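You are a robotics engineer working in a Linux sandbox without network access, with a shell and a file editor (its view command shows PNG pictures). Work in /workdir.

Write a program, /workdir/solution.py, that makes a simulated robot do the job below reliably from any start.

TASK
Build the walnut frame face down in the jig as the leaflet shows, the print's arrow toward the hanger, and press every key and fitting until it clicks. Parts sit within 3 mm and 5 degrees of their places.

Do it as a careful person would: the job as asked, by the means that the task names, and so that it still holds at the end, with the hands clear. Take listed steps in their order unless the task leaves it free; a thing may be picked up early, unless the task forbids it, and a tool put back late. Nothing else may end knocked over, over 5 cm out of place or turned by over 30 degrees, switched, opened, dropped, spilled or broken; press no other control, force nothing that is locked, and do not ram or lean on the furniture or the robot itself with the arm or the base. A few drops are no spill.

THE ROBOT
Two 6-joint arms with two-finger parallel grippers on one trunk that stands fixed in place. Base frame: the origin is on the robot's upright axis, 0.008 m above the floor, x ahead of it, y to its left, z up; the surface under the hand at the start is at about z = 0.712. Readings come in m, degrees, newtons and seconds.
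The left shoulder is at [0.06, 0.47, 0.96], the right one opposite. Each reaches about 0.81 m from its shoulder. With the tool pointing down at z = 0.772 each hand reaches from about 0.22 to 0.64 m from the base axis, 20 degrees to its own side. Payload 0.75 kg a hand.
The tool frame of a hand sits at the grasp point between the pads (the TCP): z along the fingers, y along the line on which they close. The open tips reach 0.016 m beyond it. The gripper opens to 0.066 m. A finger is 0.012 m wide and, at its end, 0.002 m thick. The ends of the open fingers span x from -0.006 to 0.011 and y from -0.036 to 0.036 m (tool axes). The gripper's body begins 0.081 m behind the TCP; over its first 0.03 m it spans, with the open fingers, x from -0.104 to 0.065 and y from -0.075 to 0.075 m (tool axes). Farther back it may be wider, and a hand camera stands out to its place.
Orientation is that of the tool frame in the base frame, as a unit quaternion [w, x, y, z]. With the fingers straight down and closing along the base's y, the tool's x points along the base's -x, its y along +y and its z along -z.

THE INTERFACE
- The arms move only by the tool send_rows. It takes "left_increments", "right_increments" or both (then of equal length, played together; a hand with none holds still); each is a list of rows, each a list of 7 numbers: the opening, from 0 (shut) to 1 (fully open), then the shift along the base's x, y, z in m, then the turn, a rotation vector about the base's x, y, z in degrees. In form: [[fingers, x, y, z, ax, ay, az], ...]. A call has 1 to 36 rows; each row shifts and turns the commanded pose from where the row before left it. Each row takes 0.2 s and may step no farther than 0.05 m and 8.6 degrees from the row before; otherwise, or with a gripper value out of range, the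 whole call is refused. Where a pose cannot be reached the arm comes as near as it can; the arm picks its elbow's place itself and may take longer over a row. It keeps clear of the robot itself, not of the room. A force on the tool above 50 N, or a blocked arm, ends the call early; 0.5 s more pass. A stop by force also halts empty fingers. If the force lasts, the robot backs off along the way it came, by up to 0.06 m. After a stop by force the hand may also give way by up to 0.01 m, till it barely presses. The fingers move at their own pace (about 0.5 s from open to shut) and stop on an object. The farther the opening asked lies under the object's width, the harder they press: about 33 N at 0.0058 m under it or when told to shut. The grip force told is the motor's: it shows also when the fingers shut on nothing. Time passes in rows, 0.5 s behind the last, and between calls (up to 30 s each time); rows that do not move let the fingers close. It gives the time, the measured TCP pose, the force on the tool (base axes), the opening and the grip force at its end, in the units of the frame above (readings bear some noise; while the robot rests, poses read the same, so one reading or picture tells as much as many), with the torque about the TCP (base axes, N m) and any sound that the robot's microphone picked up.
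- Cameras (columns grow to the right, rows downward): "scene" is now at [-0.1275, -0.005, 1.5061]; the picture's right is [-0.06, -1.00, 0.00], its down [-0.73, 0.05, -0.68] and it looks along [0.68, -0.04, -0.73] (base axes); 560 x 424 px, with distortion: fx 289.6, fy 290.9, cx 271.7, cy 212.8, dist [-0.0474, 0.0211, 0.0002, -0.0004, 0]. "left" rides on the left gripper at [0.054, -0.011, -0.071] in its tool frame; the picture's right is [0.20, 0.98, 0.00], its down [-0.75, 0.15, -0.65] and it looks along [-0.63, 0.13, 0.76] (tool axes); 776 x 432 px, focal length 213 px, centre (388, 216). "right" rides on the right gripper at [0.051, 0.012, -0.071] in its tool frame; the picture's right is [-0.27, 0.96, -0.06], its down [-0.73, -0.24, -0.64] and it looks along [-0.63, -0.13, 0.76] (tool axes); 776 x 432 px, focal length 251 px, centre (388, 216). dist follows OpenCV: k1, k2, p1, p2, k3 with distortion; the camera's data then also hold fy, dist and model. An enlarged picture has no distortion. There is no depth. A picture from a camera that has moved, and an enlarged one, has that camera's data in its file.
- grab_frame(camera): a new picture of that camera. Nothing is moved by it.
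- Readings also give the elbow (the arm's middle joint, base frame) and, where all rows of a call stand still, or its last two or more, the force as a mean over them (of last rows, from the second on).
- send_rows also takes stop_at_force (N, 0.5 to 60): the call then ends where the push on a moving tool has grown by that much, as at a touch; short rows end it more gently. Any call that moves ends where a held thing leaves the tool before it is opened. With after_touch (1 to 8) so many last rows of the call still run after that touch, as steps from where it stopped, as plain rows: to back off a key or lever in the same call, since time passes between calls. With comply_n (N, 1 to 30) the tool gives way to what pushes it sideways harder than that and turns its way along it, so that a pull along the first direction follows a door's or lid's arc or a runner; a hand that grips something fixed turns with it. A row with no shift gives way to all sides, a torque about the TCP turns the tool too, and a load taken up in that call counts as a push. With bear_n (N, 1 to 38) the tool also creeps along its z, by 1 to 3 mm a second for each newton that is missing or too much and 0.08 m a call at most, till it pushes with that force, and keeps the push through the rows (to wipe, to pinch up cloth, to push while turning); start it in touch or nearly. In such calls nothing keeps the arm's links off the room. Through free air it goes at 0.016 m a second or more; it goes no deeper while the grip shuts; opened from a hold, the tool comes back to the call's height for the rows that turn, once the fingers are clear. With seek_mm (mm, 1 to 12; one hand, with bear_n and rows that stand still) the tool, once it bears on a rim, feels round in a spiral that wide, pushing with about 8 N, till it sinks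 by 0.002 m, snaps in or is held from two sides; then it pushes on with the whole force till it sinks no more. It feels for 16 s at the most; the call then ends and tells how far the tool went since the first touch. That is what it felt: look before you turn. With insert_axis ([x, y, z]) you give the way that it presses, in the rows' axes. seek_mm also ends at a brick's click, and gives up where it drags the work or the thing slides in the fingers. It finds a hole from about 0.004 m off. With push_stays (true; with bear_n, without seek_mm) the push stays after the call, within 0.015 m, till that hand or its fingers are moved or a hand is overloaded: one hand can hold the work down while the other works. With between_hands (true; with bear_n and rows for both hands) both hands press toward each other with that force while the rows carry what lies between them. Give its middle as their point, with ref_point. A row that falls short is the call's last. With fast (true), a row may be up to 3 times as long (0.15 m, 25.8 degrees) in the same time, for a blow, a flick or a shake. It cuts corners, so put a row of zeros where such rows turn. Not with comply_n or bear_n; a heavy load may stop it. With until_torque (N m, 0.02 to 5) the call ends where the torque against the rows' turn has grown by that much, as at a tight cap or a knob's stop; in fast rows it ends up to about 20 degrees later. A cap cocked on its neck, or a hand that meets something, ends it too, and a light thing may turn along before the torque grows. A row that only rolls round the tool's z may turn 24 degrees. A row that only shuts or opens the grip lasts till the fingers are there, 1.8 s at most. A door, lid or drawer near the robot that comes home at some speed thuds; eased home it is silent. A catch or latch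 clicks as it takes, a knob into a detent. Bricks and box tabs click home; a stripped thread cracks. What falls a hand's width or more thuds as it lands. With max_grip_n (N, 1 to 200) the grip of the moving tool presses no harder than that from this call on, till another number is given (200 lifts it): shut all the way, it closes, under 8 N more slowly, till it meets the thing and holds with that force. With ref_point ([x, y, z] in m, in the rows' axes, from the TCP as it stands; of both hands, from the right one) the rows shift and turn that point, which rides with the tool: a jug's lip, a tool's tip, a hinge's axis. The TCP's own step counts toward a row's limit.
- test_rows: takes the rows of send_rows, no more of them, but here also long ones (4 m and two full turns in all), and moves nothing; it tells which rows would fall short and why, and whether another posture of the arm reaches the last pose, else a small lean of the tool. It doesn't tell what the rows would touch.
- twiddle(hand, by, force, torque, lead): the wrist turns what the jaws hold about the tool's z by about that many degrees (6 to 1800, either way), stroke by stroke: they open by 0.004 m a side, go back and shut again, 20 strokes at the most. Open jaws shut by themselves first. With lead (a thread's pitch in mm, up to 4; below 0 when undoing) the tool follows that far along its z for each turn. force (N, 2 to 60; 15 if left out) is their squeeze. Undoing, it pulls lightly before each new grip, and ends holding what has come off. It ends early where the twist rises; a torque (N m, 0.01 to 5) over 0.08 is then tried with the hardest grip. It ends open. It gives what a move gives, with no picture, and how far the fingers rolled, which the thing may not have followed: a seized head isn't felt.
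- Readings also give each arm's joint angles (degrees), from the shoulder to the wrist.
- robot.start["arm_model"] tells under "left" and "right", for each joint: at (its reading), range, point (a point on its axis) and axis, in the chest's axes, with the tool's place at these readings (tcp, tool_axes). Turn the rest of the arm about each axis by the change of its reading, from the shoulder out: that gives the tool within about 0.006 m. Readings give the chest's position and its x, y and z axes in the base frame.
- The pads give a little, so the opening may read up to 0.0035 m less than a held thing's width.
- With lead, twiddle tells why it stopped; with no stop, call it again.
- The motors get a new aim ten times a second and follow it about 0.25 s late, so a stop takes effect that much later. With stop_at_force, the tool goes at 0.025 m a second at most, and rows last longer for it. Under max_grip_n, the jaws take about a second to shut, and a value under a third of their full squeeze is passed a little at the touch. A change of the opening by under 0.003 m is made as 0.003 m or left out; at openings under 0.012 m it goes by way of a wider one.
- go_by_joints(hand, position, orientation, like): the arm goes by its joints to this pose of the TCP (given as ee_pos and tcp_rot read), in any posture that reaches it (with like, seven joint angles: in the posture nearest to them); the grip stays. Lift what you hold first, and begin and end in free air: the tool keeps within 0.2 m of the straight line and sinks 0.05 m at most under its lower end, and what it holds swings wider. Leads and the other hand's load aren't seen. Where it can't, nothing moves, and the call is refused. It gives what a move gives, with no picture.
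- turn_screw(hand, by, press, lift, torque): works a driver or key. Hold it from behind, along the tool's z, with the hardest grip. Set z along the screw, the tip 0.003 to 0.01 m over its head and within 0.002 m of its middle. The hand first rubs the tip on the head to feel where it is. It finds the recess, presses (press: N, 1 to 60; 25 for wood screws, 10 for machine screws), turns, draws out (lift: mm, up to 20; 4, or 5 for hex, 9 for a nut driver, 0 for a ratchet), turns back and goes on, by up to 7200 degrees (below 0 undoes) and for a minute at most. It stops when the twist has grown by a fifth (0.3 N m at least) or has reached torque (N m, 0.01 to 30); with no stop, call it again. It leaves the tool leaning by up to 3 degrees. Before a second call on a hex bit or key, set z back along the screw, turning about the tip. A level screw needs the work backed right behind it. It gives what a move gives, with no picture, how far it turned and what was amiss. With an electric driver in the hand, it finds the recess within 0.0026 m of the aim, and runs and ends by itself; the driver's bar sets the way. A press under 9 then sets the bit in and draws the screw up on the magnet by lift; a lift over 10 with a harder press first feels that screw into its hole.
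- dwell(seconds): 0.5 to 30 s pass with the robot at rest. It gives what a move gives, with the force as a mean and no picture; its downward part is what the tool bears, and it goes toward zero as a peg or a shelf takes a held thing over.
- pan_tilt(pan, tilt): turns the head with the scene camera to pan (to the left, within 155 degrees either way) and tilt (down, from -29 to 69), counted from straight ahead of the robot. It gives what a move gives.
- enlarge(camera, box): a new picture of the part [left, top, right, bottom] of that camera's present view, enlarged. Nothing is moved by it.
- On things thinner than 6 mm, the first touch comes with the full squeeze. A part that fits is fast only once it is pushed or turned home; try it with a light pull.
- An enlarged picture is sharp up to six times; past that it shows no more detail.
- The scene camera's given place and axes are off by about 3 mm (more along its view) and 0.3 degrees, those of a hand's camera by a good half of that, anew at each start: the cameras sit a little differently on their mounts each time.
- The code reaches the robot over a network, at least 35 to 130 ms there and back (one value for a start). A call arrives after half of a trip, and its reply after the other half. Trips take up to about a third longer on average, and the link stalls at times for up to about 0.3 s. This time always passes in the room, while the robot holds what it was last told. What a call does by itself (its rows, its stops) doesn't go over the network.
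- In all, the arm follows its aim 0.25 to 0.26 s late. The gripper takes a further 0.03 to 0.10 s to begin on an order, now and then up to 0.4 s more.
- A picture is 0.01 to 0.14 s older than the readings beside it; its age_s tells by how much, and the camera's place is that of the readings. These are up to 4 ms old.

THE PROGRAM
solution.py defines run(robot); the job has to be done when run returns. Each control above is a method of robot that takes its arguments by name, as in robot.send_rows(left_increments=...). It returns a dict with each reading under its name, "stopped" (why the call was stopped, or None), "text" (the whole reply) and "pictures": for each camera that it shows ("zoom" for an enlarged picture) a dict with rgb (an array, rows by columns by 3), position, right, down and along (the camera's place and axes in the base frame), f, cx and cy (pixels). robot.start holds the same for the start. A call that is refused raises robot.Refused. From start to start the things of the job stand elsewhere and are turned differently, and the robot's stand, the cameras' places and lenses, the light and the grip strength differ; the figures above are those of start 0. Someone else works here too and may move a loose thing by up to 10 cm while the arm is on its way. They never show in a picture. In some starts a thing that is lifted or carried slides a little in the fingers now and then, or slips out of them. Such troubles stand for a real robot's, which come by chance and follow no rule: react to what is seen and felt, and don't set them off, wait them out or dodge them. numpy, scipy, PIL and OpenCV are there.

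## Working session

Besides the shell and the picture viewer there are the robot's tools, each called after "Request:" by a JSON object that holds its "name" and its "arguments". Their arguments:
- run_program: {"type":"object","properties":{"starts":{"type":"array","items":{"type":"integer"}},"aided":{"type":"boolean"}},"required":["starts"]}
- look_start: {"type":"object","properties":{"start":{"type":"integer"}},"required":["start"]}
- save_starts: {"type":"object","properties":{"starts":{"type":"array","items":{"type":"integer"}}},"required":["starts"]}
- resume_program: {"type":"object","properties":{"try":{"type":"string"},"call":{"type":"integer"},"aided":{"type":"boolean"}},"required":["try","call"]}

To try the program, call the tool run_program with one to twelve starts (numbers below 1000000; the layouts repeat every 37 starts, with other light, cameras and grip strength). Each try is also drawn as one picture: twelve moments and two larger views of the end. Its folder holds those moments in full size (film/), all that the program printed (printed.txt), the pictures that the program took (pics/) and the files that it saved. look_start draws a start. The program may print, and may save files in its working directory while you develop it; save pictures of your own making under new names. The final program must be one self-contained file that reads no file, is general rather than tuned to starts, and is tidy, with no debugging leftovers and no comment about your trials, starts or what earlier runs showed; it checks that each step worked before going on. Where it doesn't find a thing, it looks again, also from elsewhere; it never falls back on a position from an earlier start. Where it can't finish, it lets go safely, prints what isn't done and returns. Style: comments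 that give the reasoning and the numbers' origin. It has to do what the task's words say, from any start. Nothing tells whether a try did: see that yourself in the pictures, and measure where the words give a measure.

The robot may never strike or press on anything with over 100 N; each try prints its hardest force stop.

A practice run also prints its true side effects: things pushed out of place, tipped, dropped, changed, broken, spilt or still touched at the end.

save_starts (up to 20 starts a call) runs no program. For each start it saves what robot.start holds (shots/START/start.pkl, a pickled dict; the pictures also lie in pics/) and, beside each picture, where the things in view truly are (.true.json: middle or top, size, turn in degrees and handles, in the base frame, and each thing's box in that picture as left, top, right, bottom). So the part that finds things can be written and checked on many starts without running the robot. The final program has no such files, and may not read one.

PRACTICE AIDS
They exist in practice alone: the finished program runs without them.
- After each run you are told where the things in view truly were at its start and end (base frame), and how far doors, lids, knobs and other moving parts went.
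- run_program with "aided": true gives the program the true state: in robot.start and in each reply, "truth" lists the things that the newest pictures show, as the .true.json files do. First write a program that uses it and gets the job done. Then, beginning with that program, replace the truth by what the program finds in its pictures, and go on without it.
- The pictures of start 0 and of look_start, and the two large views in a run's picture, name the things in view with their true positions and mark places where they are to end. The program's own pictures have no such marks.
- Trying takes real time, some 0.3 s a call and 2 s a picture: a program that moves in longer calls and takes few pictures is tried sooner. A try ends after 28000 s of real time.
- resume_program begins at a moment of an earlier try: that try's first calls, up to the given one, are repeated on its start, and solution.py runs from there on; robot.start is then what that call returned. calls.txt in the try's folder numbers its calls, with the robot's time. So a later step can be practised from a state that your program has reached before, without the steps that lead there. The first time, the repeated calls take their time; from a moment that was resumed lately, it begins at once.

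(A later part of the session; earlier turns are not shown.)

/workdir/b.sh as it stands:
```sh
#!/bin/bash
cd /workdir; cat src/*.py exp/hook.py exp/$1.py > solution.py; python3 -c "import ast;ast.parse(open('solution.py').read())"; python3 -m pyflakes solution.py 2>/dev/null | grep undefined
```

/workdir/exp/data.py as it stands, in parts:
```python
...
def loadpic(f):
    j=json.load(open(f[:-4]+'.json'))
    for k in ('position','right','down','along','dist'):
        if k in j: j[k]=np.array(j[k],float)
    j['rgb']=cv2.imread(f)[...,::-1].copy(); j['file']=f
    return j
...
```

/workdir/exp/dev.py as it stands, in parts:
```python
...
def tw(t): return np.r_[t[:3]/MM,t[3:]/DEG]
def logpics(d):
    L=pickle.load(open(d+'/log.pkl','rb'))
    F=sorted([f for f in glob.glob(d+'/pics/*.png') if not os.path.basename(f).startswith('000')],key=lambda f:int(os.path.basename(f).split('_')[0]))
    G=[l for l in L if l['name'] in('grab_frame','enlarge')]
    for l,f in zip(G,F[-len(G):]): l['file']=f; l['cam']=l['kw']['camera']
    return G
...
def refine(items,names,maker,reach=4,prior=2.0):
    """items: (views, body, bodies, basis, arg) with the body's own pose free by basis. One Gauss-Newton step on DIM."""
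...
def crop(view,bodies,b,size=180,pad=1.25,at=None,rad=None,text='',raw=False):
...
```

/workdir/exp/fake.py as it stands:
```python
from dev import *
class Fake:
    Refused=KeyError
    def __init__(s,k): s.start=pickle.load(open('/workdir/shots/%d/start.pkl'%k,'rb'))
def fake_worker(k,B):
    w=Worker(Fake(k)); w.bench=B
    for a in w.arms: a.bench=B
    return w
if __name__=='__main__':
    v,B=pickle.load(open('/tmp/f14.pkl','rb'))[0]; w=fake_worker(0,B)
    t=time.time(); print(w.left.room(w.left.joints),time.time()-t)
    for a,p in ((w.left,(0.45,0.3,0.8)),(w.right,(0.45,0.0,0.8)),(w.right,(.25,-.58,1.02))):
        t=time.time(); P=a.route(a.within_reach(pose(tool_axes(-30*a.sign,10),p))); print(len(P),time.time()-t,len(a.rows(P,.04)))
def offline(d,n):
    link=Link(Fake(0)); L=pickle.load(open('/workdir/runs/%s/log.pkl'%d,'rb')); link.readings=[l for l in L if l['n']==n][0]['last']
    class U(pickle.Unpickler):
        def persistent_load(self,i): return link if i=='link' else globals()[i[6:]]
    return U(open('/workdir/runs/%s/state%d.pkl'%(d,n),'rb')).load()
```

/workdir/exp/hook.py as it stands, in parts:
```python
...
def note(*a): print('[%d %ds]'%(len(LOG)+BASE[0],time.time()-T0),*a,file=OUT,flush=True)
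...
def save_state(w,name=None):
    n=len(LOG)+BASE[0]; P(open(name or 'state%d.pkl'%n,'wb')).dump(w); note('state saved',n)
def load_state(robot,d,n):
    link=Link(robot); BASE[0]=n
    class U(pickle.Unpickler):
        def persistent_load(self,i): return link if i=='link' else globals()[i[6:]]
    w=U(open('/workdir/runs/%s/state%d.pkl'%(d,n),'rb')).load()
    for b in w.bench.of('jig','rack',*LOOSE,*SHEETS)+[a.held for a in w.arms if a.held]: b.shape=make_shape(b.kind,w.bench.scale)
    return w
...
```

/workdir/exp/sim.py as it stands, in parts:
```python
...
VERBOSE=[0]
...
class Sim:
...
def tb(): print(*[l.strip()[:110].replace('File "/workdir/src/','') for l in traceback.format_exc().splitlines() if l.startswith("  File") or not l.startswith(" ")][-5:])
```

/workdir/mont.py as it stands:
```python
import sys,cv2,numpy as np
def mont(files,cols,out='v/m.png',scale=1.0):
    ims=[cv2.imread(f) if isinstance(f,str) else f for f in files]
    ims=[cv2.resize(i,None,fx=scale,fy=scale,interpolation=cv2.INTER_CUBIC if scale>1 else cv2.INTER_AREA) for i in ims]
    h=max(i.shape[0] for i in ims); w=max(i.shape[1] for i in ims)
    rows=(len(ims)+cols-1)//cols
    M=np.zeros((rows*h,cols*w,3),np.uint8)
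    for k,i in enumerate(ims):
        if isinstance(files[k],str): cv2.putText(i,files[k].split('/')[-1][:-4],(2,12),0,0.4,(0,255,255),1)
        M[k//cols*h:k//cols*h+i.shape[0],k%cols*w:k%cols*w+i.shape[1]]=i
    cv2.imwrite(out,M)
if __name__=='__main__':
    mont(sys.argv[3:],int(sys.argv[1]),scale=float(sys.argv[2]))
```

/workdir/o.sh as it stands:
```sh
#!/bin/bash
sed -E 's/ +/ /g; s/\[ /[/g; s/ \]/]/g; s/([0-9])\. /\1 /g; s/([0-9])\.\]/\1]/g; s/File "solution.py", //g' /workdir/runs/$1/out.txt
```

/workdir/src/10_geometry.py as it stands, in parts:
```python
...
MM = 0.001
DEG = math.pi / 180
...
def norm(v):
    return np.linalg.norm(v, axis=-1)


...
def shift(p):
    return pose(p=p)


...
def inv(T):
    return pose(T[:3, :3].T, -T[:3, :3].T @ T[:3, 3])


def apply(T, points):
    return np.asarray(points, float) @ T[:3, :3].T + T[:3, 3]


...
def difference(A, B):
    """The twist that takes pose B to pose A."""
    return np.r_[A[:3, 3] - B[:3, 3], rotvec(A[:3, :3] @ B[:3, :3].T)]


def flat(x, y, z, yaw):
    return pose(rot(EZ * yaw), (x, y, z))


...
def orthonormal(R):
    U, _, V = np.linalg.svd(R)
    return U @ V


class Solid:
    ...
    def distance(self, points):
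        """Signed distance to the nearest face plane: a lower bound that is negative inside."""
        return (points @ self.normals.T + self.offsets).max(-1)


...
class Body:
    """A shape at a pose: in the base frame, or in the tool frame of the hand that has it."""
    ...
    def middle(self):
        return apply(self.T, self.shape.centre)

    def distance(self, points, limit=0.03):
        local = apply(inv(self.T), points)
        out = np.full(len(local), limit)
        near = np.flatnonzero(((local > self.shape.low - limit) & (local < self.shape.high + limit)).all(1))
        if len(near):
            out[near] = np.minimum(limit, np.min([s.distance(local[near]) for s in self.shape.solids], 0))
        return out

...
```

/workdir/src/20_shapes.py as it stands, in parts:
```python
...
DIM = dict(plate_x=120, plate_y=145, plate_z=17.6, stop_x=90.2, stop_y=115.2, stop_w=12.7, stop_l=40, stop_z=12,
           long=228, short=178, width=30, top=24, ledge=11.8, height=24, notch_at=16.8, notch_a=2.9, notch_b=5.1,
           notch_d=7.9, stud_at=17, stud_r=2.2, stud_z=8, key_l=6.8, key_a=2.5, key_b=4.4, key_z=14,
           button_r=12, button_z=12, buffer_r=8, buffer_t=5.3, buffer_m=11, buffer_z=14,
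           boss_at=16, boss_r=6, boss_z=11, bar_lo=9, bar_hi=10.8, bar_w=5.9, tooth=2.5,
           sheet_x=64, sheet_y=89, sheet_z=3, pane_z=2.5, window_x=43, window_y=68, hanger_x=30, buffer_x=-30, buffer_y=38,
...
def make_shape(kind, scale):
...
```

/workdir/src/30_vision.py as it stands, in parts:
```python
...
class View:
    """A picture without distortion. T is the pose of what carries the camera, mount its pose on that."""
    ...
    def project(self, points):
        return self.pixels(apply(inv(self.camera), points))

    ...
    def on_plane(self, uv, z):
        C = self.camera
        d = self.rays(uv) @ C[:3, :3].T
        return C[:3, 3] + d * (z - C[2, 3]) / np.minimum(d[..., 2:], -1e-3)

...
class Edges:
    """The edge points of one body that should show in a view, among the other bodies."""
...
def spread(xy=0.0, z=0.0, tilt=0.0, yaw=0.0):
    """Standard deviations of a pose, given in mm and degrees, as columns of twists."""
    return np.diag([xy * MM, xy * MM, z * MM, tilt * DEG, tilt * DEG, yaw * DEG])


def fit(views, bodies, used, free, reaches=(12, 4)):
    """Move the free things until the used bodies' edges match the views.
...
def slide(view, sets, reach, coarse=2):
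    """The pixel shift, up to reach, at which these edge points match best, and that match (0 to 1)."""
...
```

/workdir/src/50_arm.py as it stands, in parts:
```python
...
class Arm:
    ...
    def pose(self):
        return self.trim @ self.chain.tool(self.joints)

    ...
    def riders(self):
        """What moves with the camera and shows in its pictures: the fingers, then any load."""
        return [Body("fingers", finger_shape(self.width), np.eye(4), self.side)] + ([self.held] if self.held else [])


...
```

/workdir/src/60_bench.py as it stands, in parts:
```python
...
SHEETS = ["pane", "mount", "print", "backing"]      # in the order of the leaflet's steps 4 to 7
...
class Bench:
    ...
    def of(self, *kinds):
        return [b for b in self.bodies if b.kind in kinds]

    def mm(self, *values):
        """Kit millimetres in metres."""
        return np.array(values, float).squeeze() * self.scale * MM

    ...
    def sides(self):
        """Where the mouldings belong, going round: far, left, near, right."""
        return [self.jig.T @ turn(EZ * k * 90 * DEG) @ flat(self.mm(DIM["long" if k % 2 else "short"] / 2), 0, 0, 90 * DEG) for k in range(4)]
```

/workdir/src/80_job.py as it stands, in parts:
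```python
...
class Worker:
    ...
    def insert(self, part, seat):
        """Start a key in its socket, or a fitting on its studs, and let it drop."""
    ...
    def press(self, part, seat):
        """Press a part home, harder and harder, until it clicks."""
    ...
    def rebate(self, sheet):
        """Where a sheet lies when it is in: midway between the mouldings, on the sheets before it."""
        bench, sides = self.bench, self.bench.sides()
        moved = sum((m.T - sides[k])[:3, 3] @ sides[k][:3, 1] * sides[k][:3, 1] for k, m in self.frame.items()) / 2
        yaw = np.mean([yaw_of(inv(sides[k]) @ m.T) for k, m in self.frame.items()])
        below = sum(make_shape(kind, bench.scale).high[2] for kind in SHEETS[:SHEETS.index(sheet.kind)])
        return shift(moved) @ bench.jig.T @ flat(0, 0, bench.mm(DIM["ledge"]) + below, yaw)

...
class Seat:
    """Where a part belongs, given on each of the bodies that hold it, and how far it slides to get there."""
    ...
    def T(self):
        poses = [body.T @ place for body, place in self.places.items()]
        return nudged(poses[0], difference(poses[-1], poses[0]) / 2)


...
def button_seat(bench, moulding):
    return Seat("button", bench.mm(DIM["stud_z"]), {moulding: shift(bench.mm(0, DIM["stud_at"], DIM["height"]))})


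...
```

View /workdir/v/m.png

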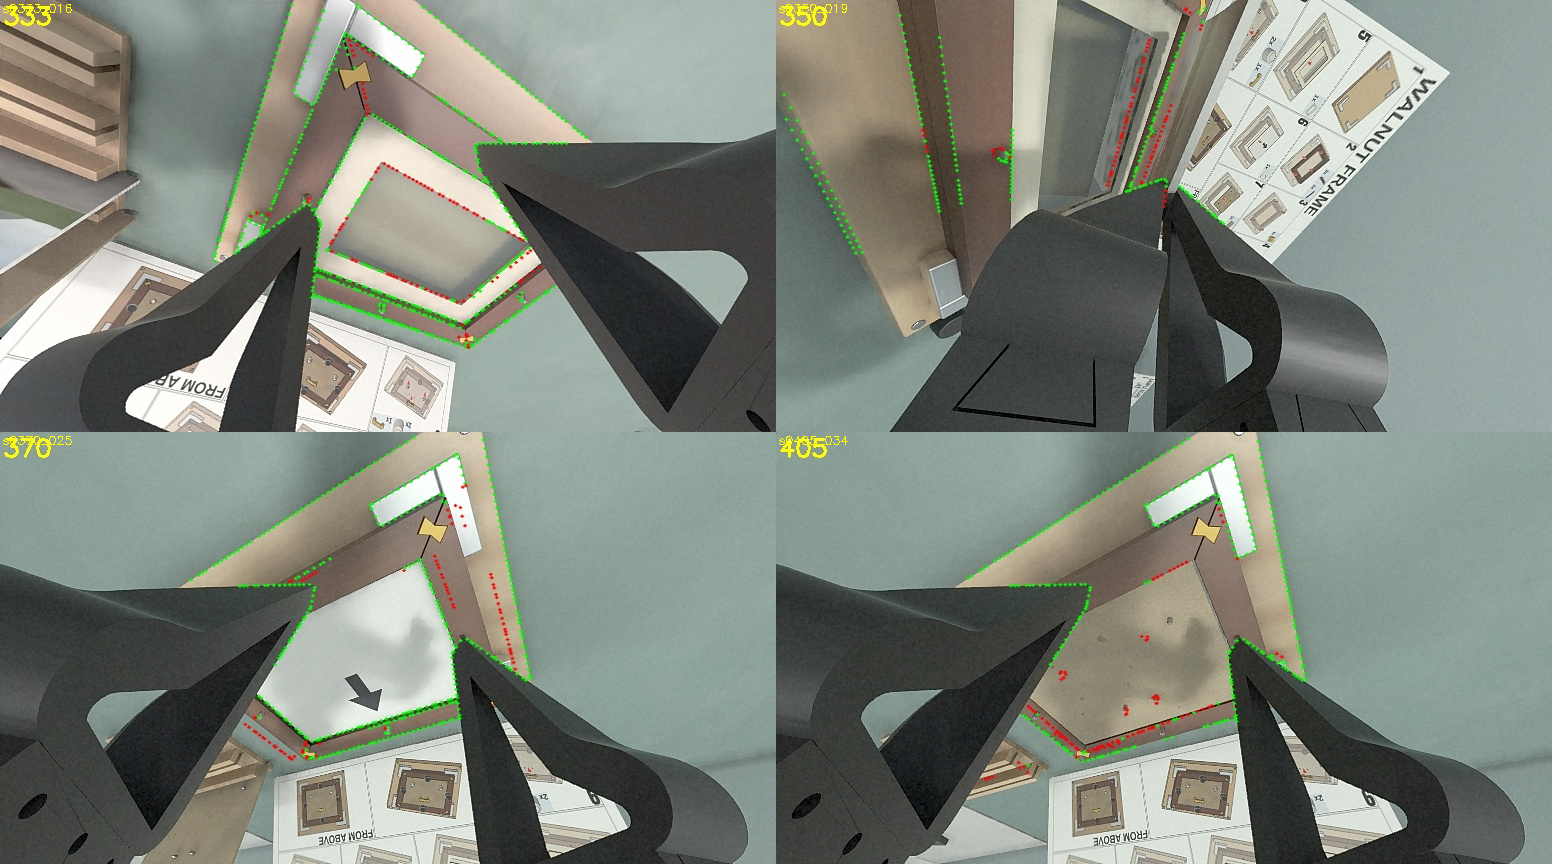

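```bash
cd /workdir && cat > exp/f24.py <<'EOF'
from fake import *
for run,n in (('020_start3',281),('024_start3',306),('024_start3',333),('024_start3',370),('024_start3',405)):
    w=offline(run,n); B=w.bench; S=B.sides(); print(n,B.scale)
    for k,m in w.frame.items(): print('  ',k,tw(difference(inv(B.jig.T)@m.T,inv(B.jig.T)@S[k])))
    for b in B.of(*SHEETS): print('  ',b.kind,tw(difference(inv(B.jig.T)@b.T,np.eye(4))))
EOF
python3 exp/f24.py
```

```text
281 0.9985275583111236
   0 [ 0.34 -0.22  0.    0.    0.    0.15]
   2 [-0.44  0.54 -0.    0.    0.    0.14]
   3 [ 0.57  0.38  0.    0.    0.   -0.09]
   1 [ 0.05 -0.31  0.    0.    0.    0.28]
   pane [  -3.78 -299.75   55.16  130.57   -0.    123.9 ]
   mount [  36.16 -299.75   55.16  130.57   -0.    123.9 ]
   print [  76.1  -299.75   55.16  130.57   -0.    123.9 ]
   backing [ 119.04 -299.76   55.     -0.    -87.     -0.  ]
306 0.9985275583111236
   0 [ 0.04 -0.78  0.    0.    0.    0.13]
   2 [-0.73  0.07 -0.    0.    0.    0.12]
   3 [ 0.24 -0.29  0.    0.    0.   -0.12]
   1 [-0.19 -0.68  0.    0.    0.    0.25]
   mount [  36.53 -300.42   55.05 -130.57   -0.01 -123.9 ]
   print [  76.47 -300.42   55.05 -130.57   -0.01 -123.9 ]
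   backing [ 119.4  -300.41   54.89    0.    -87.      0.  ]
   pane [   1.57   -0.44   11.17   -0.09   -0.25 -179.79]
333 0.9985275583111236
   0 [ 0.47 -0.18  0.    0.    0.   -0.14]
   2 [-0.2   1.56 -0.    0.    0.   -0.15]
   3 [ 0.19 -0.66  0.    0.    0.   -0.39]
   1 [ 0.81  1.78  0.    0.    0.   -0.02]
   print [  76.46 -300.28   55.06  130.56   -0.01  123.9 ]
   backing [ 119.39 -300.29   54.91   -0.    -87.     -0.  ]
   pane [   1.57   -0.44   11.17   -0.09   -0.25 -179.79]
   mount [ -0.44   0.72  17.97   2.01   0.47 179.69]
370 0.9985275583111236
   0 [ 2.74 -1.43  0.    0.    0.    0.61]
   2 [ 2.84 -1.46 -0.    0.    0.    0.6 ]
   3 [  4.61 -16.29   0.     0.     0.     0.35]
   1 [ 1.7  13.12  0.    0.    0.    0.74]
   backing [ 120.14 -299.55   54.82   -0.02  -87.     -0.02]
   pane [   1.57   -0.44   11.17   -0.09   -0.25 -179.79]
   mount [ -0.44   0.72  17.97   2.01   0.47 179.69]
   print [-0.6   0.72 19.77 -0.33 -0.1  -0.53]
405 0.9985275583111236
   0 [ 1.28 -1.31  0.    0.    0.    1.16]
   2 [ 8.15  5.97 -0.    0.    0.    1.14]
   3 [  11.83 -233.07    0.      0.      0.      0.67]
   1 [ -1.69 236.95   0.     0.     0.     1.42]
   pane [   1.57   -0.44   11.17   -0.09   -0.25 -179.79]
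   mount [ -0.44   0.72  17.97   2.01   0.47 179.69]
   print [-0.6   0.72 19.77 -0.33 -0.1  -0.53]
   backing [ 0.53 -2.46 21.86 -3.38 -1.22  0.22]
```

```bash
cd /workdir && ./rep <<'EOF'
@@@ 10
    return pose(T[:3, :3].T, -T[:3, :3].T @ T[:3, 3])
===
    return np.linalg.inv(T)
@@@ 20
buffer_x=-30, buffer_y=38
===
buffer_x=-34, buffer_y=59
@@@ 80
# How a part may have moved between the fingers
===
def backing_seats(bench, backing):
    """The two buffers, and the hanger with its teeth toward the middle of the frame."""
    places = [("buffer", DIM["buffer_x"], side * DIM["buffer_y"]) for side in (1, -1)] + [("hanger", DIM["hanger_x"], 0)]
    return [Seat(kind, bench.mm(6), {backing: flat(*bench.mm(x, y, DIM["sheet_z"]), -90 * DEG)}) for kind, x, y in places]


# How a part may have moved between the fingers
EOF
cat > exp/e14.py <<'EOF'
def go(robot):
    w=load_state(robot,'024_start3',405); B=w.bench; done=w.done
    for b in B.bodies: b.T=pose(orthonormal(b.T[:3,:3]),b.T[:3,3])
    for k,m in w.frame.items(): m.T=B.sides()[k]
    for b in B.of(*SHEETS): b.T=w.rebate(b)
    for seat in backing_seats(B,B.of('backing')[0])[::-1]+[button_seat(B,w.frame[1])]:
        part=min([b for b in B.of(seat.kind) if b not in [d[0] for d in done]],key=lambda b:norm(b.middle-seat.T[:3,3]))
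        note('PART',seat.kind); w.insert(part,seat); done.append((part,seat)); w.press(part,seat); save_state(w)
EOF
./b.sh e14; cat > exp/f25.py <<'EOF'
from sim import *
w=offline('024_start3',405); S=Sim(w); VERBOSE[0]=0; B=w.bench; done=w.done
for b in B.bodies: b.T=pose(orthonormal(b.T[:3,:3]),b.T[:3,3])
for k,m in w.frame.items(): m.T=B.sides()[k]
for b in B.of(*SHEETS): b.T=w.rebate(b)
for seat in backing_seats(B,B.of('backing')[0])[::-1]+[button_seat(B,w.frame[1])]:
    t=time.time()
    part=min([b for b in B.of(seat.kind) if b not in [d[0] for d in done]],key=lambda b:norm(b.middle-seat.T[:3,3]))
    try: w.insert(part,seat); done.append((part,seat)); w.press(part,seat)
    except Exception: tb(); break
    print(seat.kind,S.n,S.rows,time.time()-t)
EOF
python3 exp/f25.py
```

```text
File "/workdir/exp/f25.py", line 9, in <module> 80_job.py", line 181, in insert 80_job.py", line 125, in fetch 80_job.py", line 91, in take dev.Trouble: the fingers closed to 0 mm on the hanger
```

```bash
cd /workdir && ./rep <<'EOF'
@@@ exp/sim.py
                    for x in(-1,4,9): o=max(o,(b.distance(apply(P,np.c_[y*0+x*MM,y,y*0+.0158]))<0).sum()*.00025)
===
                    for x,z in itertools.product((-1,4,9),(.0158,.013,.0115,.01)):
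                        hit=y[b.distance(apply(P,np.c_[y*0+x*MM,y,y*0+z]))<0]
                        if len(hit): o=max(o,np.ptp(hit)+.00025)
EOF
python3 exp/f25.py
```

```text
hanger 39 189 1.356076717376709
buffer 70 298 0.7309727668762207
buffer 102 447 0.6846485137939453
button 135 630 0.8428061008453369
```

Request:
{"name": "resume_program", "arguments": {"try": "024_start3", "call": 405, "aided": true}}

```text
start 3: the program ran to its end; ended at 892 s after 141 calls; force stops 0; side effects: the hand isn't clear of mitre knob0; picture: runs/025_start3/film.png
truly, at the start (base frame, m): long moulding middle [0.52, 0.273, 0.733], turned -176.0 degrees; short moulding middle [0.519, 0.132, 0.733], turned -166.0 degrees; long moulding middle [0.438, 0.362, 0.733], turned -2.0 degrees; short moulding middle [0.426, 0.205, 0.733], turned 167.0 degrees; acrylic pane middle [0.444, -0.356, 0.789], turned -95.0 degrees; window mount middle [0.484, -0.359, 0.789], turned -95.0 degrees; red pickup print middle [0.524, -0.363, 0.789], turned -95.0 degrees; studded backing board middle [0.561, -0.367, 0.789], turned -95.0 degrees; dovetail key middle [0.331, -0.032, 0.724], turned -120.0 degrees; retaining button middle [0.366, -0.227, 0.723], turned -159.0 degrees; dovetail key middle [0.327, -0.352, 0.724], turned -51.0 degrees; retaining button middle [0.332, 0.306, 0.723], turned 120.0 degrees; dovetail key middle [0.284, -0.234, 0.724], turned 28.0 degrees; retaining button middle [0.247, -0.428, 0.723], turned 59.0 degrees; dovetail key middle [0.293, -0.04, 0.724], turned -124.0 degrees; sawtooth hanger middle [0.322, 0.152, 0.722], turned -8.0 degrees
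truly, at the end (base frame, m): long moulding middle [0.4, -0.051, 0.751], turned -95.0 degrees; short moulding middle [0.483, 0.042, 0.751], turned 175.0 degrees; long moulding middle [0.548, -0.064, 0.751], turned 85.0 degrees; short moulding middle [0.465, -0.156, 0.751], turned -5.0 degrees; red pickup print middle [0.474, -0.056, 0.754], turned 84.0 degrees; studded backing board middle [0.473, -0.058, 0.76], turned -95.0 degrees; retaining button middle [0.483, 0.04, 0.765], turned 91.0 degrees; retaining button middle [0.332, 0.306, 0.723], turned 120.0 degrees; retaining button middle [0.247, -0.428, 0.723], turned 59.0 degrees; dovetail key middle [0.388, -0.152, 0.752], turned 86.0 degrees; retaining button middle [0.698, -0.367, 0.723], turned 14.0 degrees; sawtooth hanger middle [0.503, -0.061, 0.764], turned 84.0 degrees; wall buffer middle [0.434, -0.115, 0.765], turned 101.0 degrees; wall buffer middle [0.439, -0.006, 0.765], turned -132.0 degrees; walnut frame leaflet middle [0.731, -0.118, 0.85], turned -98.0 degrees; corner sample middle [0.269, -0.744, 0.725], turned -50.0 degrees
truly, parts that move: mailer right front ear turns from 90 (shut) to 0 (open) degrees: -0 at the start, -0 to -0 on the way, -0 at the end
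```

```bash
cd /workdir && ./o.sh 025_start3 | cut -c1-170; ls runs/025_start3/s*.jpg | wc -l
```

```text
[405 253s] PART hanger
[405 253s] take hanger left (180, -10, 0, 5) [315 154 725]
[407 256s] look l [-0 -0 0.5 -0 0 0] jig 0.00/0 | hanger 0.78/81 [0.1 0 -0]
[409 257s] lower 1 [0 0.5 -0.5 0.4 0.1 -0] [1.2 -2.2 1.5]
[410 258s] width 10.7 of 12.0 33.0
[413 264s] take hanger right (0, -19, 0, 5) [308 -40 725]
[416 271s] look r [-0.5 0.1 0.7 0 0.1 -0] jig 1.00/11 | hanger 0.80/71 [-0.6 0 0]
[418 272s] lower 1 [-0.3 -0.5 -0.4 -0.1 -0.1 -0] [-2.2 -3.8 1.8]
[419 273s] width 10.7 of 12.0 32.9
[422 277s] look r [0 0.3 0.4 0 -0.3 0.1] jig 0.82/96 | hanger* 0.84/81 [1.4 -0.2 0.8 0.2 -0.4 -0.2] | backing 0.21/128 [1.4 -0.5 -0.1]
[424 279s] lower 2 [0.7 0.3 0.2 0.1 -0.3 0] [1.4 1.3 1]
[426 280s] look r [1.2 -0.8 -0.8 0.1 0.7 0.1] jig 0.95/83 | hanger* 0.82/79 [-0 -0 0 0.2 0 0] | backing 0.41/120 [-2.7 -0.3 0.2]
[429 283s] look r [0.5 -0.9 -0.1 0.1 0 -0.1] jig 0.99/82 | hanger* 0.84/80 [-0 -0 0 0.1 -0.1 0.1] | backing 0.42/114 [0.3 1.5 -0.1]
[429 283s] IN 0 [1.8 3.28 1.18 0.21 -0.02 -0.11] [7.1 4.9 -0.6] 0
[432 293s] look r [-0.3 0 0 -0.2 -0.1 0] jig 0.99/78 | hanger* 0.77/77 [-0.1 0 0.1 0.2 -0.2 -0.2] | backing 0.49/113 [0.5 -0.4 0]
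[432 293s] IN 1.5 [1.06 -0.17 -3.14 -0.38 -0.84 0.04] [-5.5 -5.2 1.7] 0
[436 297s] look r [0.3 0.1 -0.5 0.1 0.2 -0.1] jig 0.88/111 | hanger 0.75/114 [-0.4 -0.5 -0.3] | backing 0.60/129 [0.9 -0.5 -0.3]
[436 297s] DROPPED [0 -1.3 -2.17 -2.43 0.3 -0.06] 0
[439 301s] look r [1.1 0.8 -0.8 -0.2 -0.2 -0.2] jig 0.88/121 | hanger 0.81/113 [0.1 1.1 -0.6] | backing 0.87/139 [0.6 -0.5 0.3]
[441 302s] lower 1 [-0.5 0.2 -0.4 0.1 -0.1 -0.1] [1.2 1 1.8]
[442 304s] PRESS 3 [0.21 0.29 0.07 0.24 -0.28 -0.24] [-3.2 -4.1 6.3] 1
[446 308s] look r [0.3 0.1 0.1 -0.1 0 -0.1] jig 0.82/128 | hanger 0.84/103 [0.4 0.1 -0.5] | backing 0.86/142 [0.2 0.2 0]
[446 308s] HOME [-1.42 -1.73 -3.25] 4.2735700504326
[446 308s] state saved 446
[446 308s] PART buffer
[446 308s] take buffer right (0, -19, 0, 5) [252 -378 727]
[448 311s] look r [-0 -0 3.4 0 0.1 -0] jig 0.00/0 | buffer 0.80/74 [0.1 0 0.1]
[450 312s] lower 1 [-1.3 -0.8 -1.4 -0 -0 -0] [-3.9 -2.7 12.5]
[451 313s] width 12.6 of 16.0 32.8
[454 321s] look r [0.5 -0.3 -0.5 -0 0.1 0.3] jig 0.99/93 | buffer* 0.77/105 [-1 -0.7 1.7 -1.3 -0.5 -0.2] | backing 0.82/78 [-1.4 -0.2 0.4]
[457 324s] lower 3 [1.1 0.4 1.2 -0.3 -0.2 0.2] [2 0.3 2.3]
[459 325s] look r [-0.4 -0.2 0.3 0 -0.3 0] jig 0.94/96 | buffer* 0.84/106 [-0.4 -0.3 0.9 -0.4 0.2 -0.1] | backing 0.99/73 [-0.4 0 -0.1]
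[462 328s] look r [-0.6 0.2 -0.4 0.1 -0.1 -0.1] jig 0.97/90 | buffer* 0.84/104 [-0.1 -0.1 0.4 0.1 0.6 -0] | backing 1.00/70 [-0.2 0.2 -0.1]
[462 328s] IN 0 [0.74 -1.17 -2.1 -0.16 0.46 0.49] [-5.3 -3.7 0.9] 1
[466 333s] look r [0.3 -0.3 0.3 0.1 0.1 -0] jig 0.98/90 | buffer 0.72/109 [-1.2 -0.5 -0.6] | backing 0.91/87 [0.1 -0.1 0]
[466 333s] DROPPED [0.5 -1.26 -7.5 1.17 -0.01 -0.6] 1
[469 337s] look r [0.1 0.1 -0 0.1 -0.1 0.1] jig 0.94/137 | buffer 0.30/133 [-0.6 0.5 -0.9] | backing 0.79/141 [-0.7 0.8 -0.1]
[471 339s] lower 1 [-0 -1.2 -0.3 -0.1 0.2 -0] [0.4 0.3 2.5]
[472 340s] PRESS 3 [0.88 -0.63 0.57 0.15 -0.14 -0.01] [-2.2 -1.4 4.8] 1
[473 343s] PRESS 10 [0.84 -0.29 2.17 0.06 0.08 -0.17] [1.8 1.2 19] 2
[477 346s] look r [-0.2 -0.2 -0.1 -0.1 -0.1 -0.1] jig 0.98/137 | buffer 0.35/137 [0.4 0.2 0.4] | backing 0.77/154 [0.1 0.6 0]
[477 346s] HOME [1.21 -0.76 -0.31] 14.028535501130674
[477 346s] state saved 477
[477 346s] PART buffer
[477 347s] take buffer right (0, -19, 0, 5) [289 -457 727]
[479 349s] look r [-0.1 -0 3.6 0 0.1 -0] jig 0.00/0 | buffer 0.84/76 [0.4 0 1]
[481 351s] lower 1 [-0.8 0.1 -1.1 -0.1 0.1 0] [-3.9 0.3 7.9]
[482 352s] width 13.0 of 16.0 33.3
[485 359s] look r [0 -0.1 0.2 -0 -0.1 0.1] jig 1.00/122 | buffer* 0.74/104 [-1 -0.8 1.2 -1.8 -0.1 -0.3] | backing 0.76/122 [1.1 0.1 0.2]
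[487 362s] lower 2 [0.3 -0.7 -0.5 -0 -0.2 -0.2] [-0.8 -0.7 1.2]
[489 363s] look r [0.4 -0 0.3 0 0 0.1] jig 1.00/113 | buffer* 0.83/115 [0.2 0.1 -0.2 0.1 0.4 0] | backing 0.88/117 [0.4 0.3 0]
[492 365s] look r [-0.2 0.1 -0 -0 -0 -0] jig 1.00/97 | buffer* 0.79/117 [0 0 -0 0 0 0] | backing 0.87/107 [0 -0.1 -0]
[492 365s] IN 0 [1.98 0.39 -1.78 0.08 -0.42 0.24] [-3.6 -2.9 1.4] 2
[496 370s] look r [0.4 0.1 0.1 -0.1 0.1 0.1] jig 0.99/138 | buffer 0.24/148 [-0.9 -0.2 0] | backing 0.89/124 [0.1 0.2 0.1]
[496 370s] DROPPED [0.49 -0.91 3.26 -2.43 3.05 -0.04] 2
[500 378s] look l [0.2 0 0.1 -0 -0 -0.1] jig 0.93/151 | buffer 0.05/138 [-0.2 -0.6 -0] | backing 0.44/151 [-1.2 0.1 -0.3]
[502 380s] lower 1 [0.1 0.6 1.2 -0.5 0.4 -0.1] [1 -2.2 2.8]
[503 381s] PRESS 3 [2.22 -0.45 4.21 -0.19 -0.39 -0] [2.9 -5 7.2] 2
[504 383s] PRESS 10 [1.85 -0.11 5.13 0.01 -0.23 -0.01] [-1 1.2 15.3] 2
[505 385s] PRESS 17 [1.37 0.36 5.96 0.36 -0.01 -0.01] [4.7 -7.4 25.3] 2
[506 387s] PRESS 24 [1.31 1.1 6.39 0.55 0.15 -0.02] [6.1 -8.9 34.6] 2
[507 390s] PRESS 30 [3.86 -2.62 16.58 -0.2 -0.38 -0.04] [4.9 -6.2 33.4] 2
[508 392s] PRESS 36 [3.77 -2.48 17.01 0.04 -0.12 -0.06] [-0.8 2.9 47.8] 2
[512 397s] look l [-0.2 -0 -0.1 -0.2 -0 0] jig 0.95/157 | buffer 0.06/139 [-0.4 -0.2 -0] | backing 0.81/134 [-0.4 -2 0.1]
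[512 397s] HOME [-0.6 -0.29 3.09] 4.17499999603304
[512 397s] state saved 512
[512 397s] PART button
[512 397s] take button right (0, -27, 0, 5) [358 -226 726]
[515 404s] look r [-0 -0.4 0.6 -0.1 0 -0] jig 1.00/7 | button 0.86/59 [-0.1 -0.5 -0]
[517 405s] lower 1 [-0.9 -0.6 -0.8 0.2 -0 -0.2] [-4.7 -2.2 2.1]
[518 407s] width 22.5 of 24.0 33.2
[521 415s] look r [-0 0.3 0.1 -0 -0 0.1] jig 0.97/152 | button* 0.92/84 [-0.6 -0.1 -0.2 0 -0.2 0] | short 0.97/103 [0.2 0.5 0.1]
[524 418s] lower 3 [0.8 0.2 0.4 0.2 0 -0.3] [-6.4 -4.7 0.4]
[526 419s] look r [0.1 -0.1 0.1 -0.1 -0 -0] jig 0.97/147 | button* 0.94/78 [-0 -0 0 0 -0.2 0] | short 0.94/106 [-0.1 0.1 0]
[529 422s] look r [0 -0.1 0.1 -0 -0.1 0] jig 0.91/139 | button* 0.84/83 [-0 -0 0 0.2 -0.1 0] | short 0.96/106 [-0.3 0.2 0]
[529 422s] IN 0 [0.69 0.29 -2.91 0.17 -0.25 -0.02] [2.1 1.7 1.2] 2
[533 427s] look r [0.2 0 0 0 0.1 0] jig 0.97/145 | button 0.77/91 [-0.7 -0.2 -0.3] | short 0.93/105 [-0.1 -0.3 0]
[533 427s] DROPPED [0.66 -0.04 0.98 -0.19 -0.83 -0.39] 2
[537 435s] look l [0.1 -0.1 -0.6 0.1 -0.1 -0.1] jig 0.86/79 | button 0.78/111 [-0 -0.2 -0.5] | short 0.58/168 [-0 -0.2 -0]
[539 437s] lower 1 [1.4 -0.4 2.9 -0.3 -0.4 0.1] [1.8 -2.7 1.7]
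[540 438s] PRESS 3 [0.32 -1.13 -0 -0.55 -0.12 -0.18] [7.8 -7.8 2] 2
[541 439s] PRESS 10 [0.12 -1 0.53 -0.32 0.16 -0.19] [-2.9 1.3 16.6] 2
[542 441s] PRESS 17 [0.27 -1.16 1.44 -0.39 0.32 -0.06] [4.8 -5.6 23.7] 3
[546 446s] look l [0.2 -0.2 -0.3 -0 0.2 0] jig 0.88/80 | button 0.83/112 [0.7 -0.1 -0.5] | short 0.59/180 [0 0.1 -0]
[546 446s] HOME [-0.04 0.07 -0.3] 0.6633181342342667
[546 446s] state saved 546
55
```

```bash
cd /workdir && cd runs/025_start3 && ls s*.jpg | tr '\n' ' ' | cut -c1-1200; cd ../..; f() { ls runs/025_start3/s0$1_*.jpg | tail -1; }; python3 mont.py 3 0.68 $(f 426) $(f 432) $(f 436) $(f 446) $(f 448) $(f 459) $(f 462) $(f 466) $(f 469) $(f 496) $(f 500) $(f 546)
```

```text
s0407_001.jpg s0416_002.jpg s0422_003.jpg s0422_004.jpg s0426_005.jpg s0426_006.jpg s0429_007.jpg s0429_008.jpg s0432_009.jpg s0432_010.jpg s0436_011.jpg s0436_012.jpg s0439_013.jpg s0439_014.jpg s0446_015.jpg s0446_016.jpg s0448_017.jpg s0454_018.jpg s0454_019.jpg s0459_020.jpg s0459_021.jpg s0462_022.jpg s0462_023.jpg s0466_024.jpg s0466_025.jpg s0469_026.jpg s0469_027.jpg s0477_028.jpg s0477_029.jpg s0479_030.jpg s0485_031.jpg s0485_032.jpg s0489_033.jpg s0489_034.jpg s0492_035.jpg s0492_036.jpg s0496_037.jpg s0496_038.jpg s0500_039.jpg s0500_040.jpg s0512_041.jpg s0512_042.jpg s0515_043.jpg s0521_044.jpg s0521_045.jpg s0526_046.jpg s0526_047.jpg s0529_048.jpg s0529_049.jpg s0533_050.jpg s0533_051.jpg s0537_052.jpg s0537_053.jpg s0546_054.jpg s0546_055.jpg 
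```

View /workdir/v/m.png

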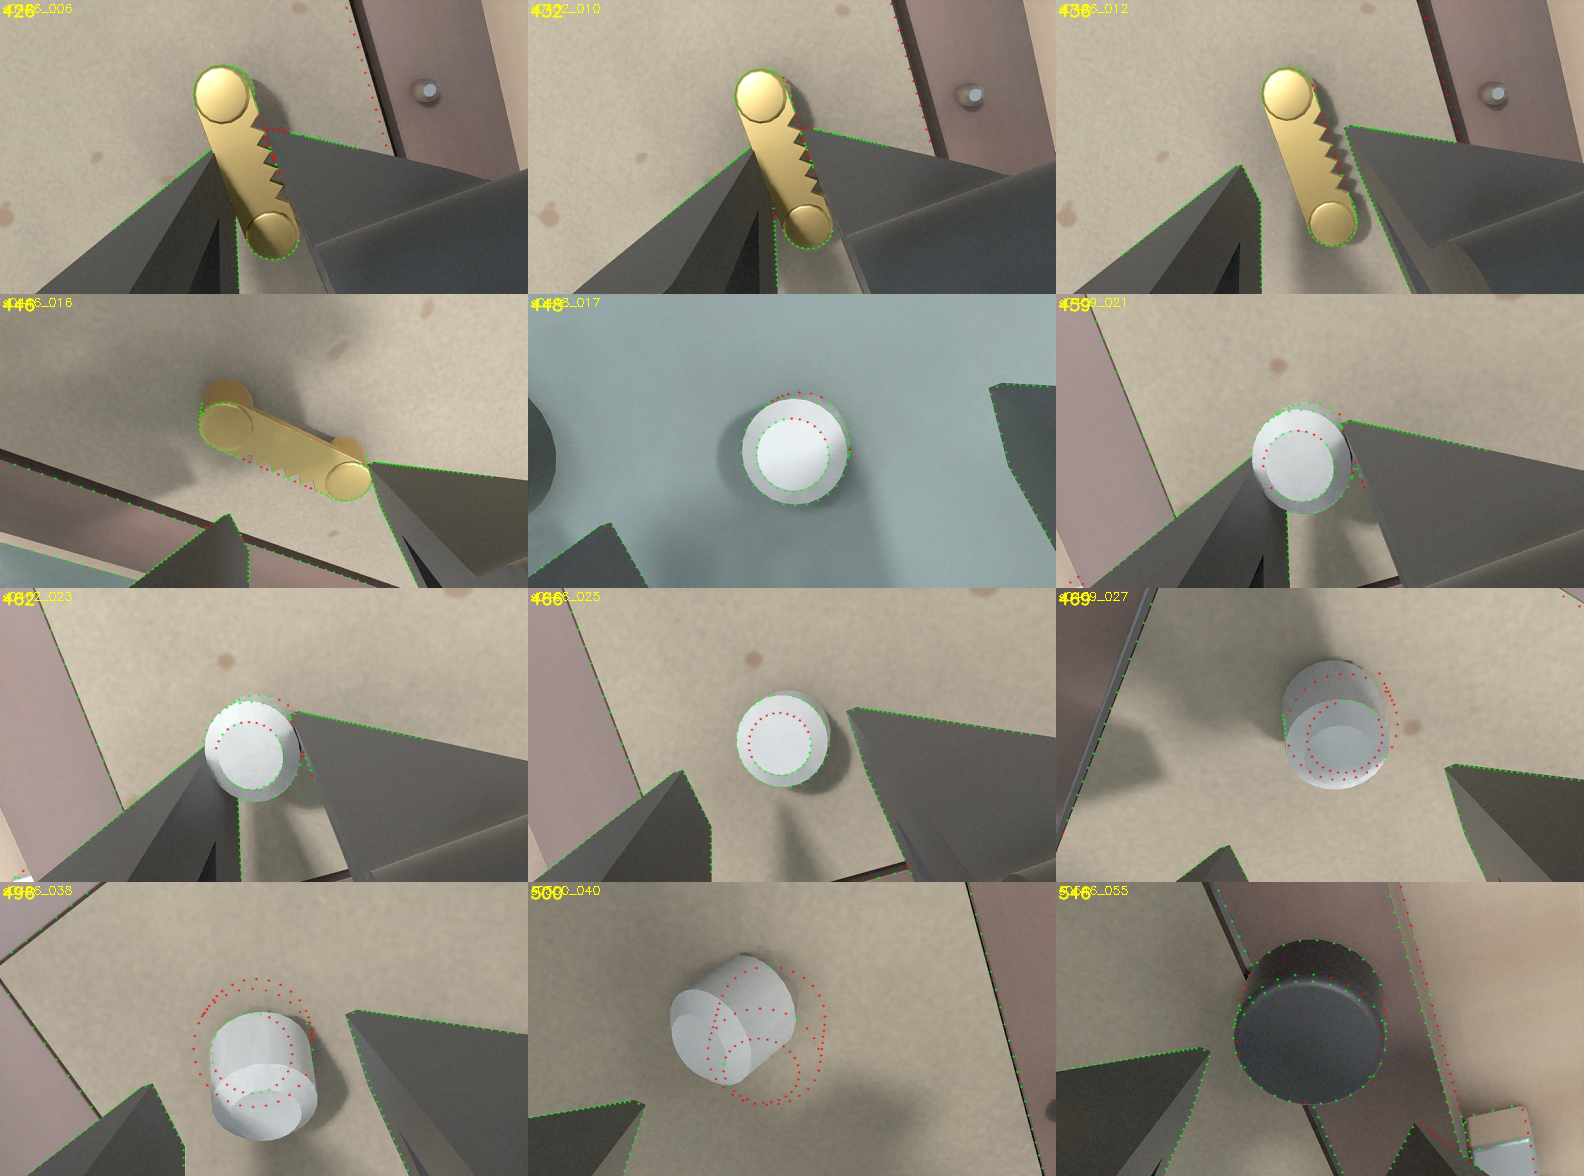

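```bash
cd /workdir && cat > exp/f26.py <<'EOF'
from fake import *
seen={}
for f in sorted(glob.glob('shots/*/pics/*.true.json')):
    T=json.load(open(f)); T=T if isinstance(T,list) else T.get('things',T)
    L=[t for t in T if t['name']=='long moulding']
    if not L: continue
    s=L[0]['size'][0]/.228
    for t in T: seen.setdefault(t['name'],[]).append(np.array(t['size'])/s*1e3)
L=pickle.load(open('runs/025_start3/log.pkl','rb'))
last={}
for l in L:
    for t in l['r'].get('truth',[]):
        if any(k in t['name'] for k in ('buffer','hanger')):
            key=(t['name'],tuple(t['centre']),t.get('tilt'))
            if key not in last and t['centre'][2]>.75 and t['centre'][2]<.775: print(l['n'],t['name'],t['centre'],t['size'],t.get('yaw'),t.get('tilt'))
            last[key]=1
for k,v in seen.items():
    if any(x in k for x in('buffer','hanger','button','backing','pane','mount','key')): print(k,len(v),np.mean(v,0),np.std(v,0))
EOF
python3 exp/f26.py
```

```text
424 sawtooth hanger [0.505, -0.061, 0.773] [0.044, 0.012, 0.011] 84.0 1
427 sawtooth hanger [0.505, -0.06, 0.77] [0.044, 0.012, 0.011] 84.0 1
430 sawtooth hanger [0.502, -0.059, 0.766] [0.044, 0.012, 0.011] 84.0 1
433 sawtooth hanger [0.503, -0.06, 0.765] [0.044, 0.012, 0.011] 84.0 0
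442 sawtooth hanger [0.503, -0.06, 0.764] [0.044, 0.012, 0.011] 84.0 0
463 wall buffer [0.434, -0.113, 0.767] [0.015, 0.015, 0.014] 102.0 0
472 sawtooth hanger [0.503, -0.059, 0.764] [0.044, 0.012, 0.011] 84.0 0
472 wall buffer [0.434, -0.113, 0.766] [0.015, 0.015, 0.014] 101.0 1
473 wall buffer [0.434, -0.113, 0.765] [0.015, 0.015, 0.014] 101.0 1
474 wall buffer [0.434, -0.113, 0.765] [0.015, 0.015, 0.014] 101.0 0
493 wall buffer [0.442, -0.001, 0.768] [0.015, 0.015, 0.014] -139.0 32
506 sawtooth hanger [0.504, -0.059, 0.764] [0.044, 0.012, 0.011] 84.0 0
507 sawtooth hanger [0.503, -0.061, 0.764] [0.044, 0.012, 0.011] 84.0 0
507 wall buffer [0.434, -0.115, 0.765] [0.015, 0.015, 0.014] 101.0 0
511 wall buffer [0.439, -0.006, 0.765] [0.015, 0.015, 0.014] -132.0 0
acrylic pane 81 [178.3  128.22   2.39] [0.35 0.35 0.4 ]
window mount 81 [178.3  128.22   3.05] [0.35 0.35 0.14]
studded backing board 81 [178.3  128.22   9.06] [0.35 0.35 0.35]
dovetail key 291 [15.98 15.98 14.02] [0.22 0.22 0.21]
retaining button 303 [24.   24.   12.03] [0.35 0.35 0.26]
sawtooth hanger 42 [43.96 12.08 11.05] [0.23 0.25 0.28]
wall buffer 9 [15.27 15.27 13.54] [0.2  0.2  0.27]
```

```bash
cd /workdir && cat >> exp/fake.py <<'EOF'
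def views_of(w,run):
    """call number -> view, with the calibrated chain and no trim"""
    G={l['n']:l for l in logpics('/workdir/runs/'+run)}
    def get(n):
        l=G[n]; w.link.readings=l['last']
        if l['cam']=='scene': v=View(loadpic(l['file'])); v.T=w.eye; return v,None
        a=getattr(w,l['cam']); a.trim=np.eye(4); return View(loadpic(l['file']),a.pose,a.mount,a.side),a
    return get
EOF
cat > exp/f27.py <<'EOF'
from fake import *
w=offline('025_start3',546); B=w.bench; V=views_of(w,'025_start3')
DIM.update(buffer_r=7.5,buffer_z=13.5); mk=lambda a:make_shape.__wrapped__('buffer',B.scale)
seats=backing_seats(B,B.of('backing')[0]); items=[]; ims=[]
for n,p in ((448,(.252,-.378,B.table)),(479,(.289,-.457,B.table)),(469,seats[1].T[:3,3]),(477,seats[1].T[:3,3]),(466,seats[1].T[:3,3])):
    v,a=V(n); b=Body('buffer',mk(0),shift(p)); bodies=[b]+a.riders()[:1]
    mv,sc=slide(v,[Edges(v,b,bodies)],60); b.T=shift(v.on_plane(v.project(b.middle)+mv,b.middle[2])-b.middle)@b.T
    items.append(([v],b,bodies,spread(3,1.5),0))
for it in range(6):
    for vs,b,bodies,F,_ in items: m=fit(vs,bodies,[b],[([b],F)],(12,6,3))[b]
    r=refine(items,['buffer_t','buffer_m'],mk,8 if it<3 else 4)
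print(r)
for vs,b,bodies,F,_ in items: print(b.T[:3,3]*1e3,fit(vs,bodies,[b],[([b],F)],(3,))[b]); ims.append(crop(vs[0],bodies,b,300))
print(B.table,seats[1].T[:3,3]*1e3)
cv2.imwrite('v/m.png',np.hstack(ims))
EOF
python3 exp/f27.py
```

```text
buffer_t=5.01(0.02) buffer_m=11.01(0.12)
[ 252.11 -377.07  721.28] (np.float64(0.8589743589743589), 78)
[ 288.85 -455.47  721.25] (np.float64(0.868421052631579), 76)
[ 428.08 -104.15  764.24] (np.float64(0.04938271604938271), 81)
[ 429.54 -110.79  765.43] (np.float64(0.0975609756097561), 82)
[ 426.1  -112.3   763.45] (np.float64(0.4935064935064935), 77)
0.7198737498960789 [ 425.95 -113.03  764.4 ]
```

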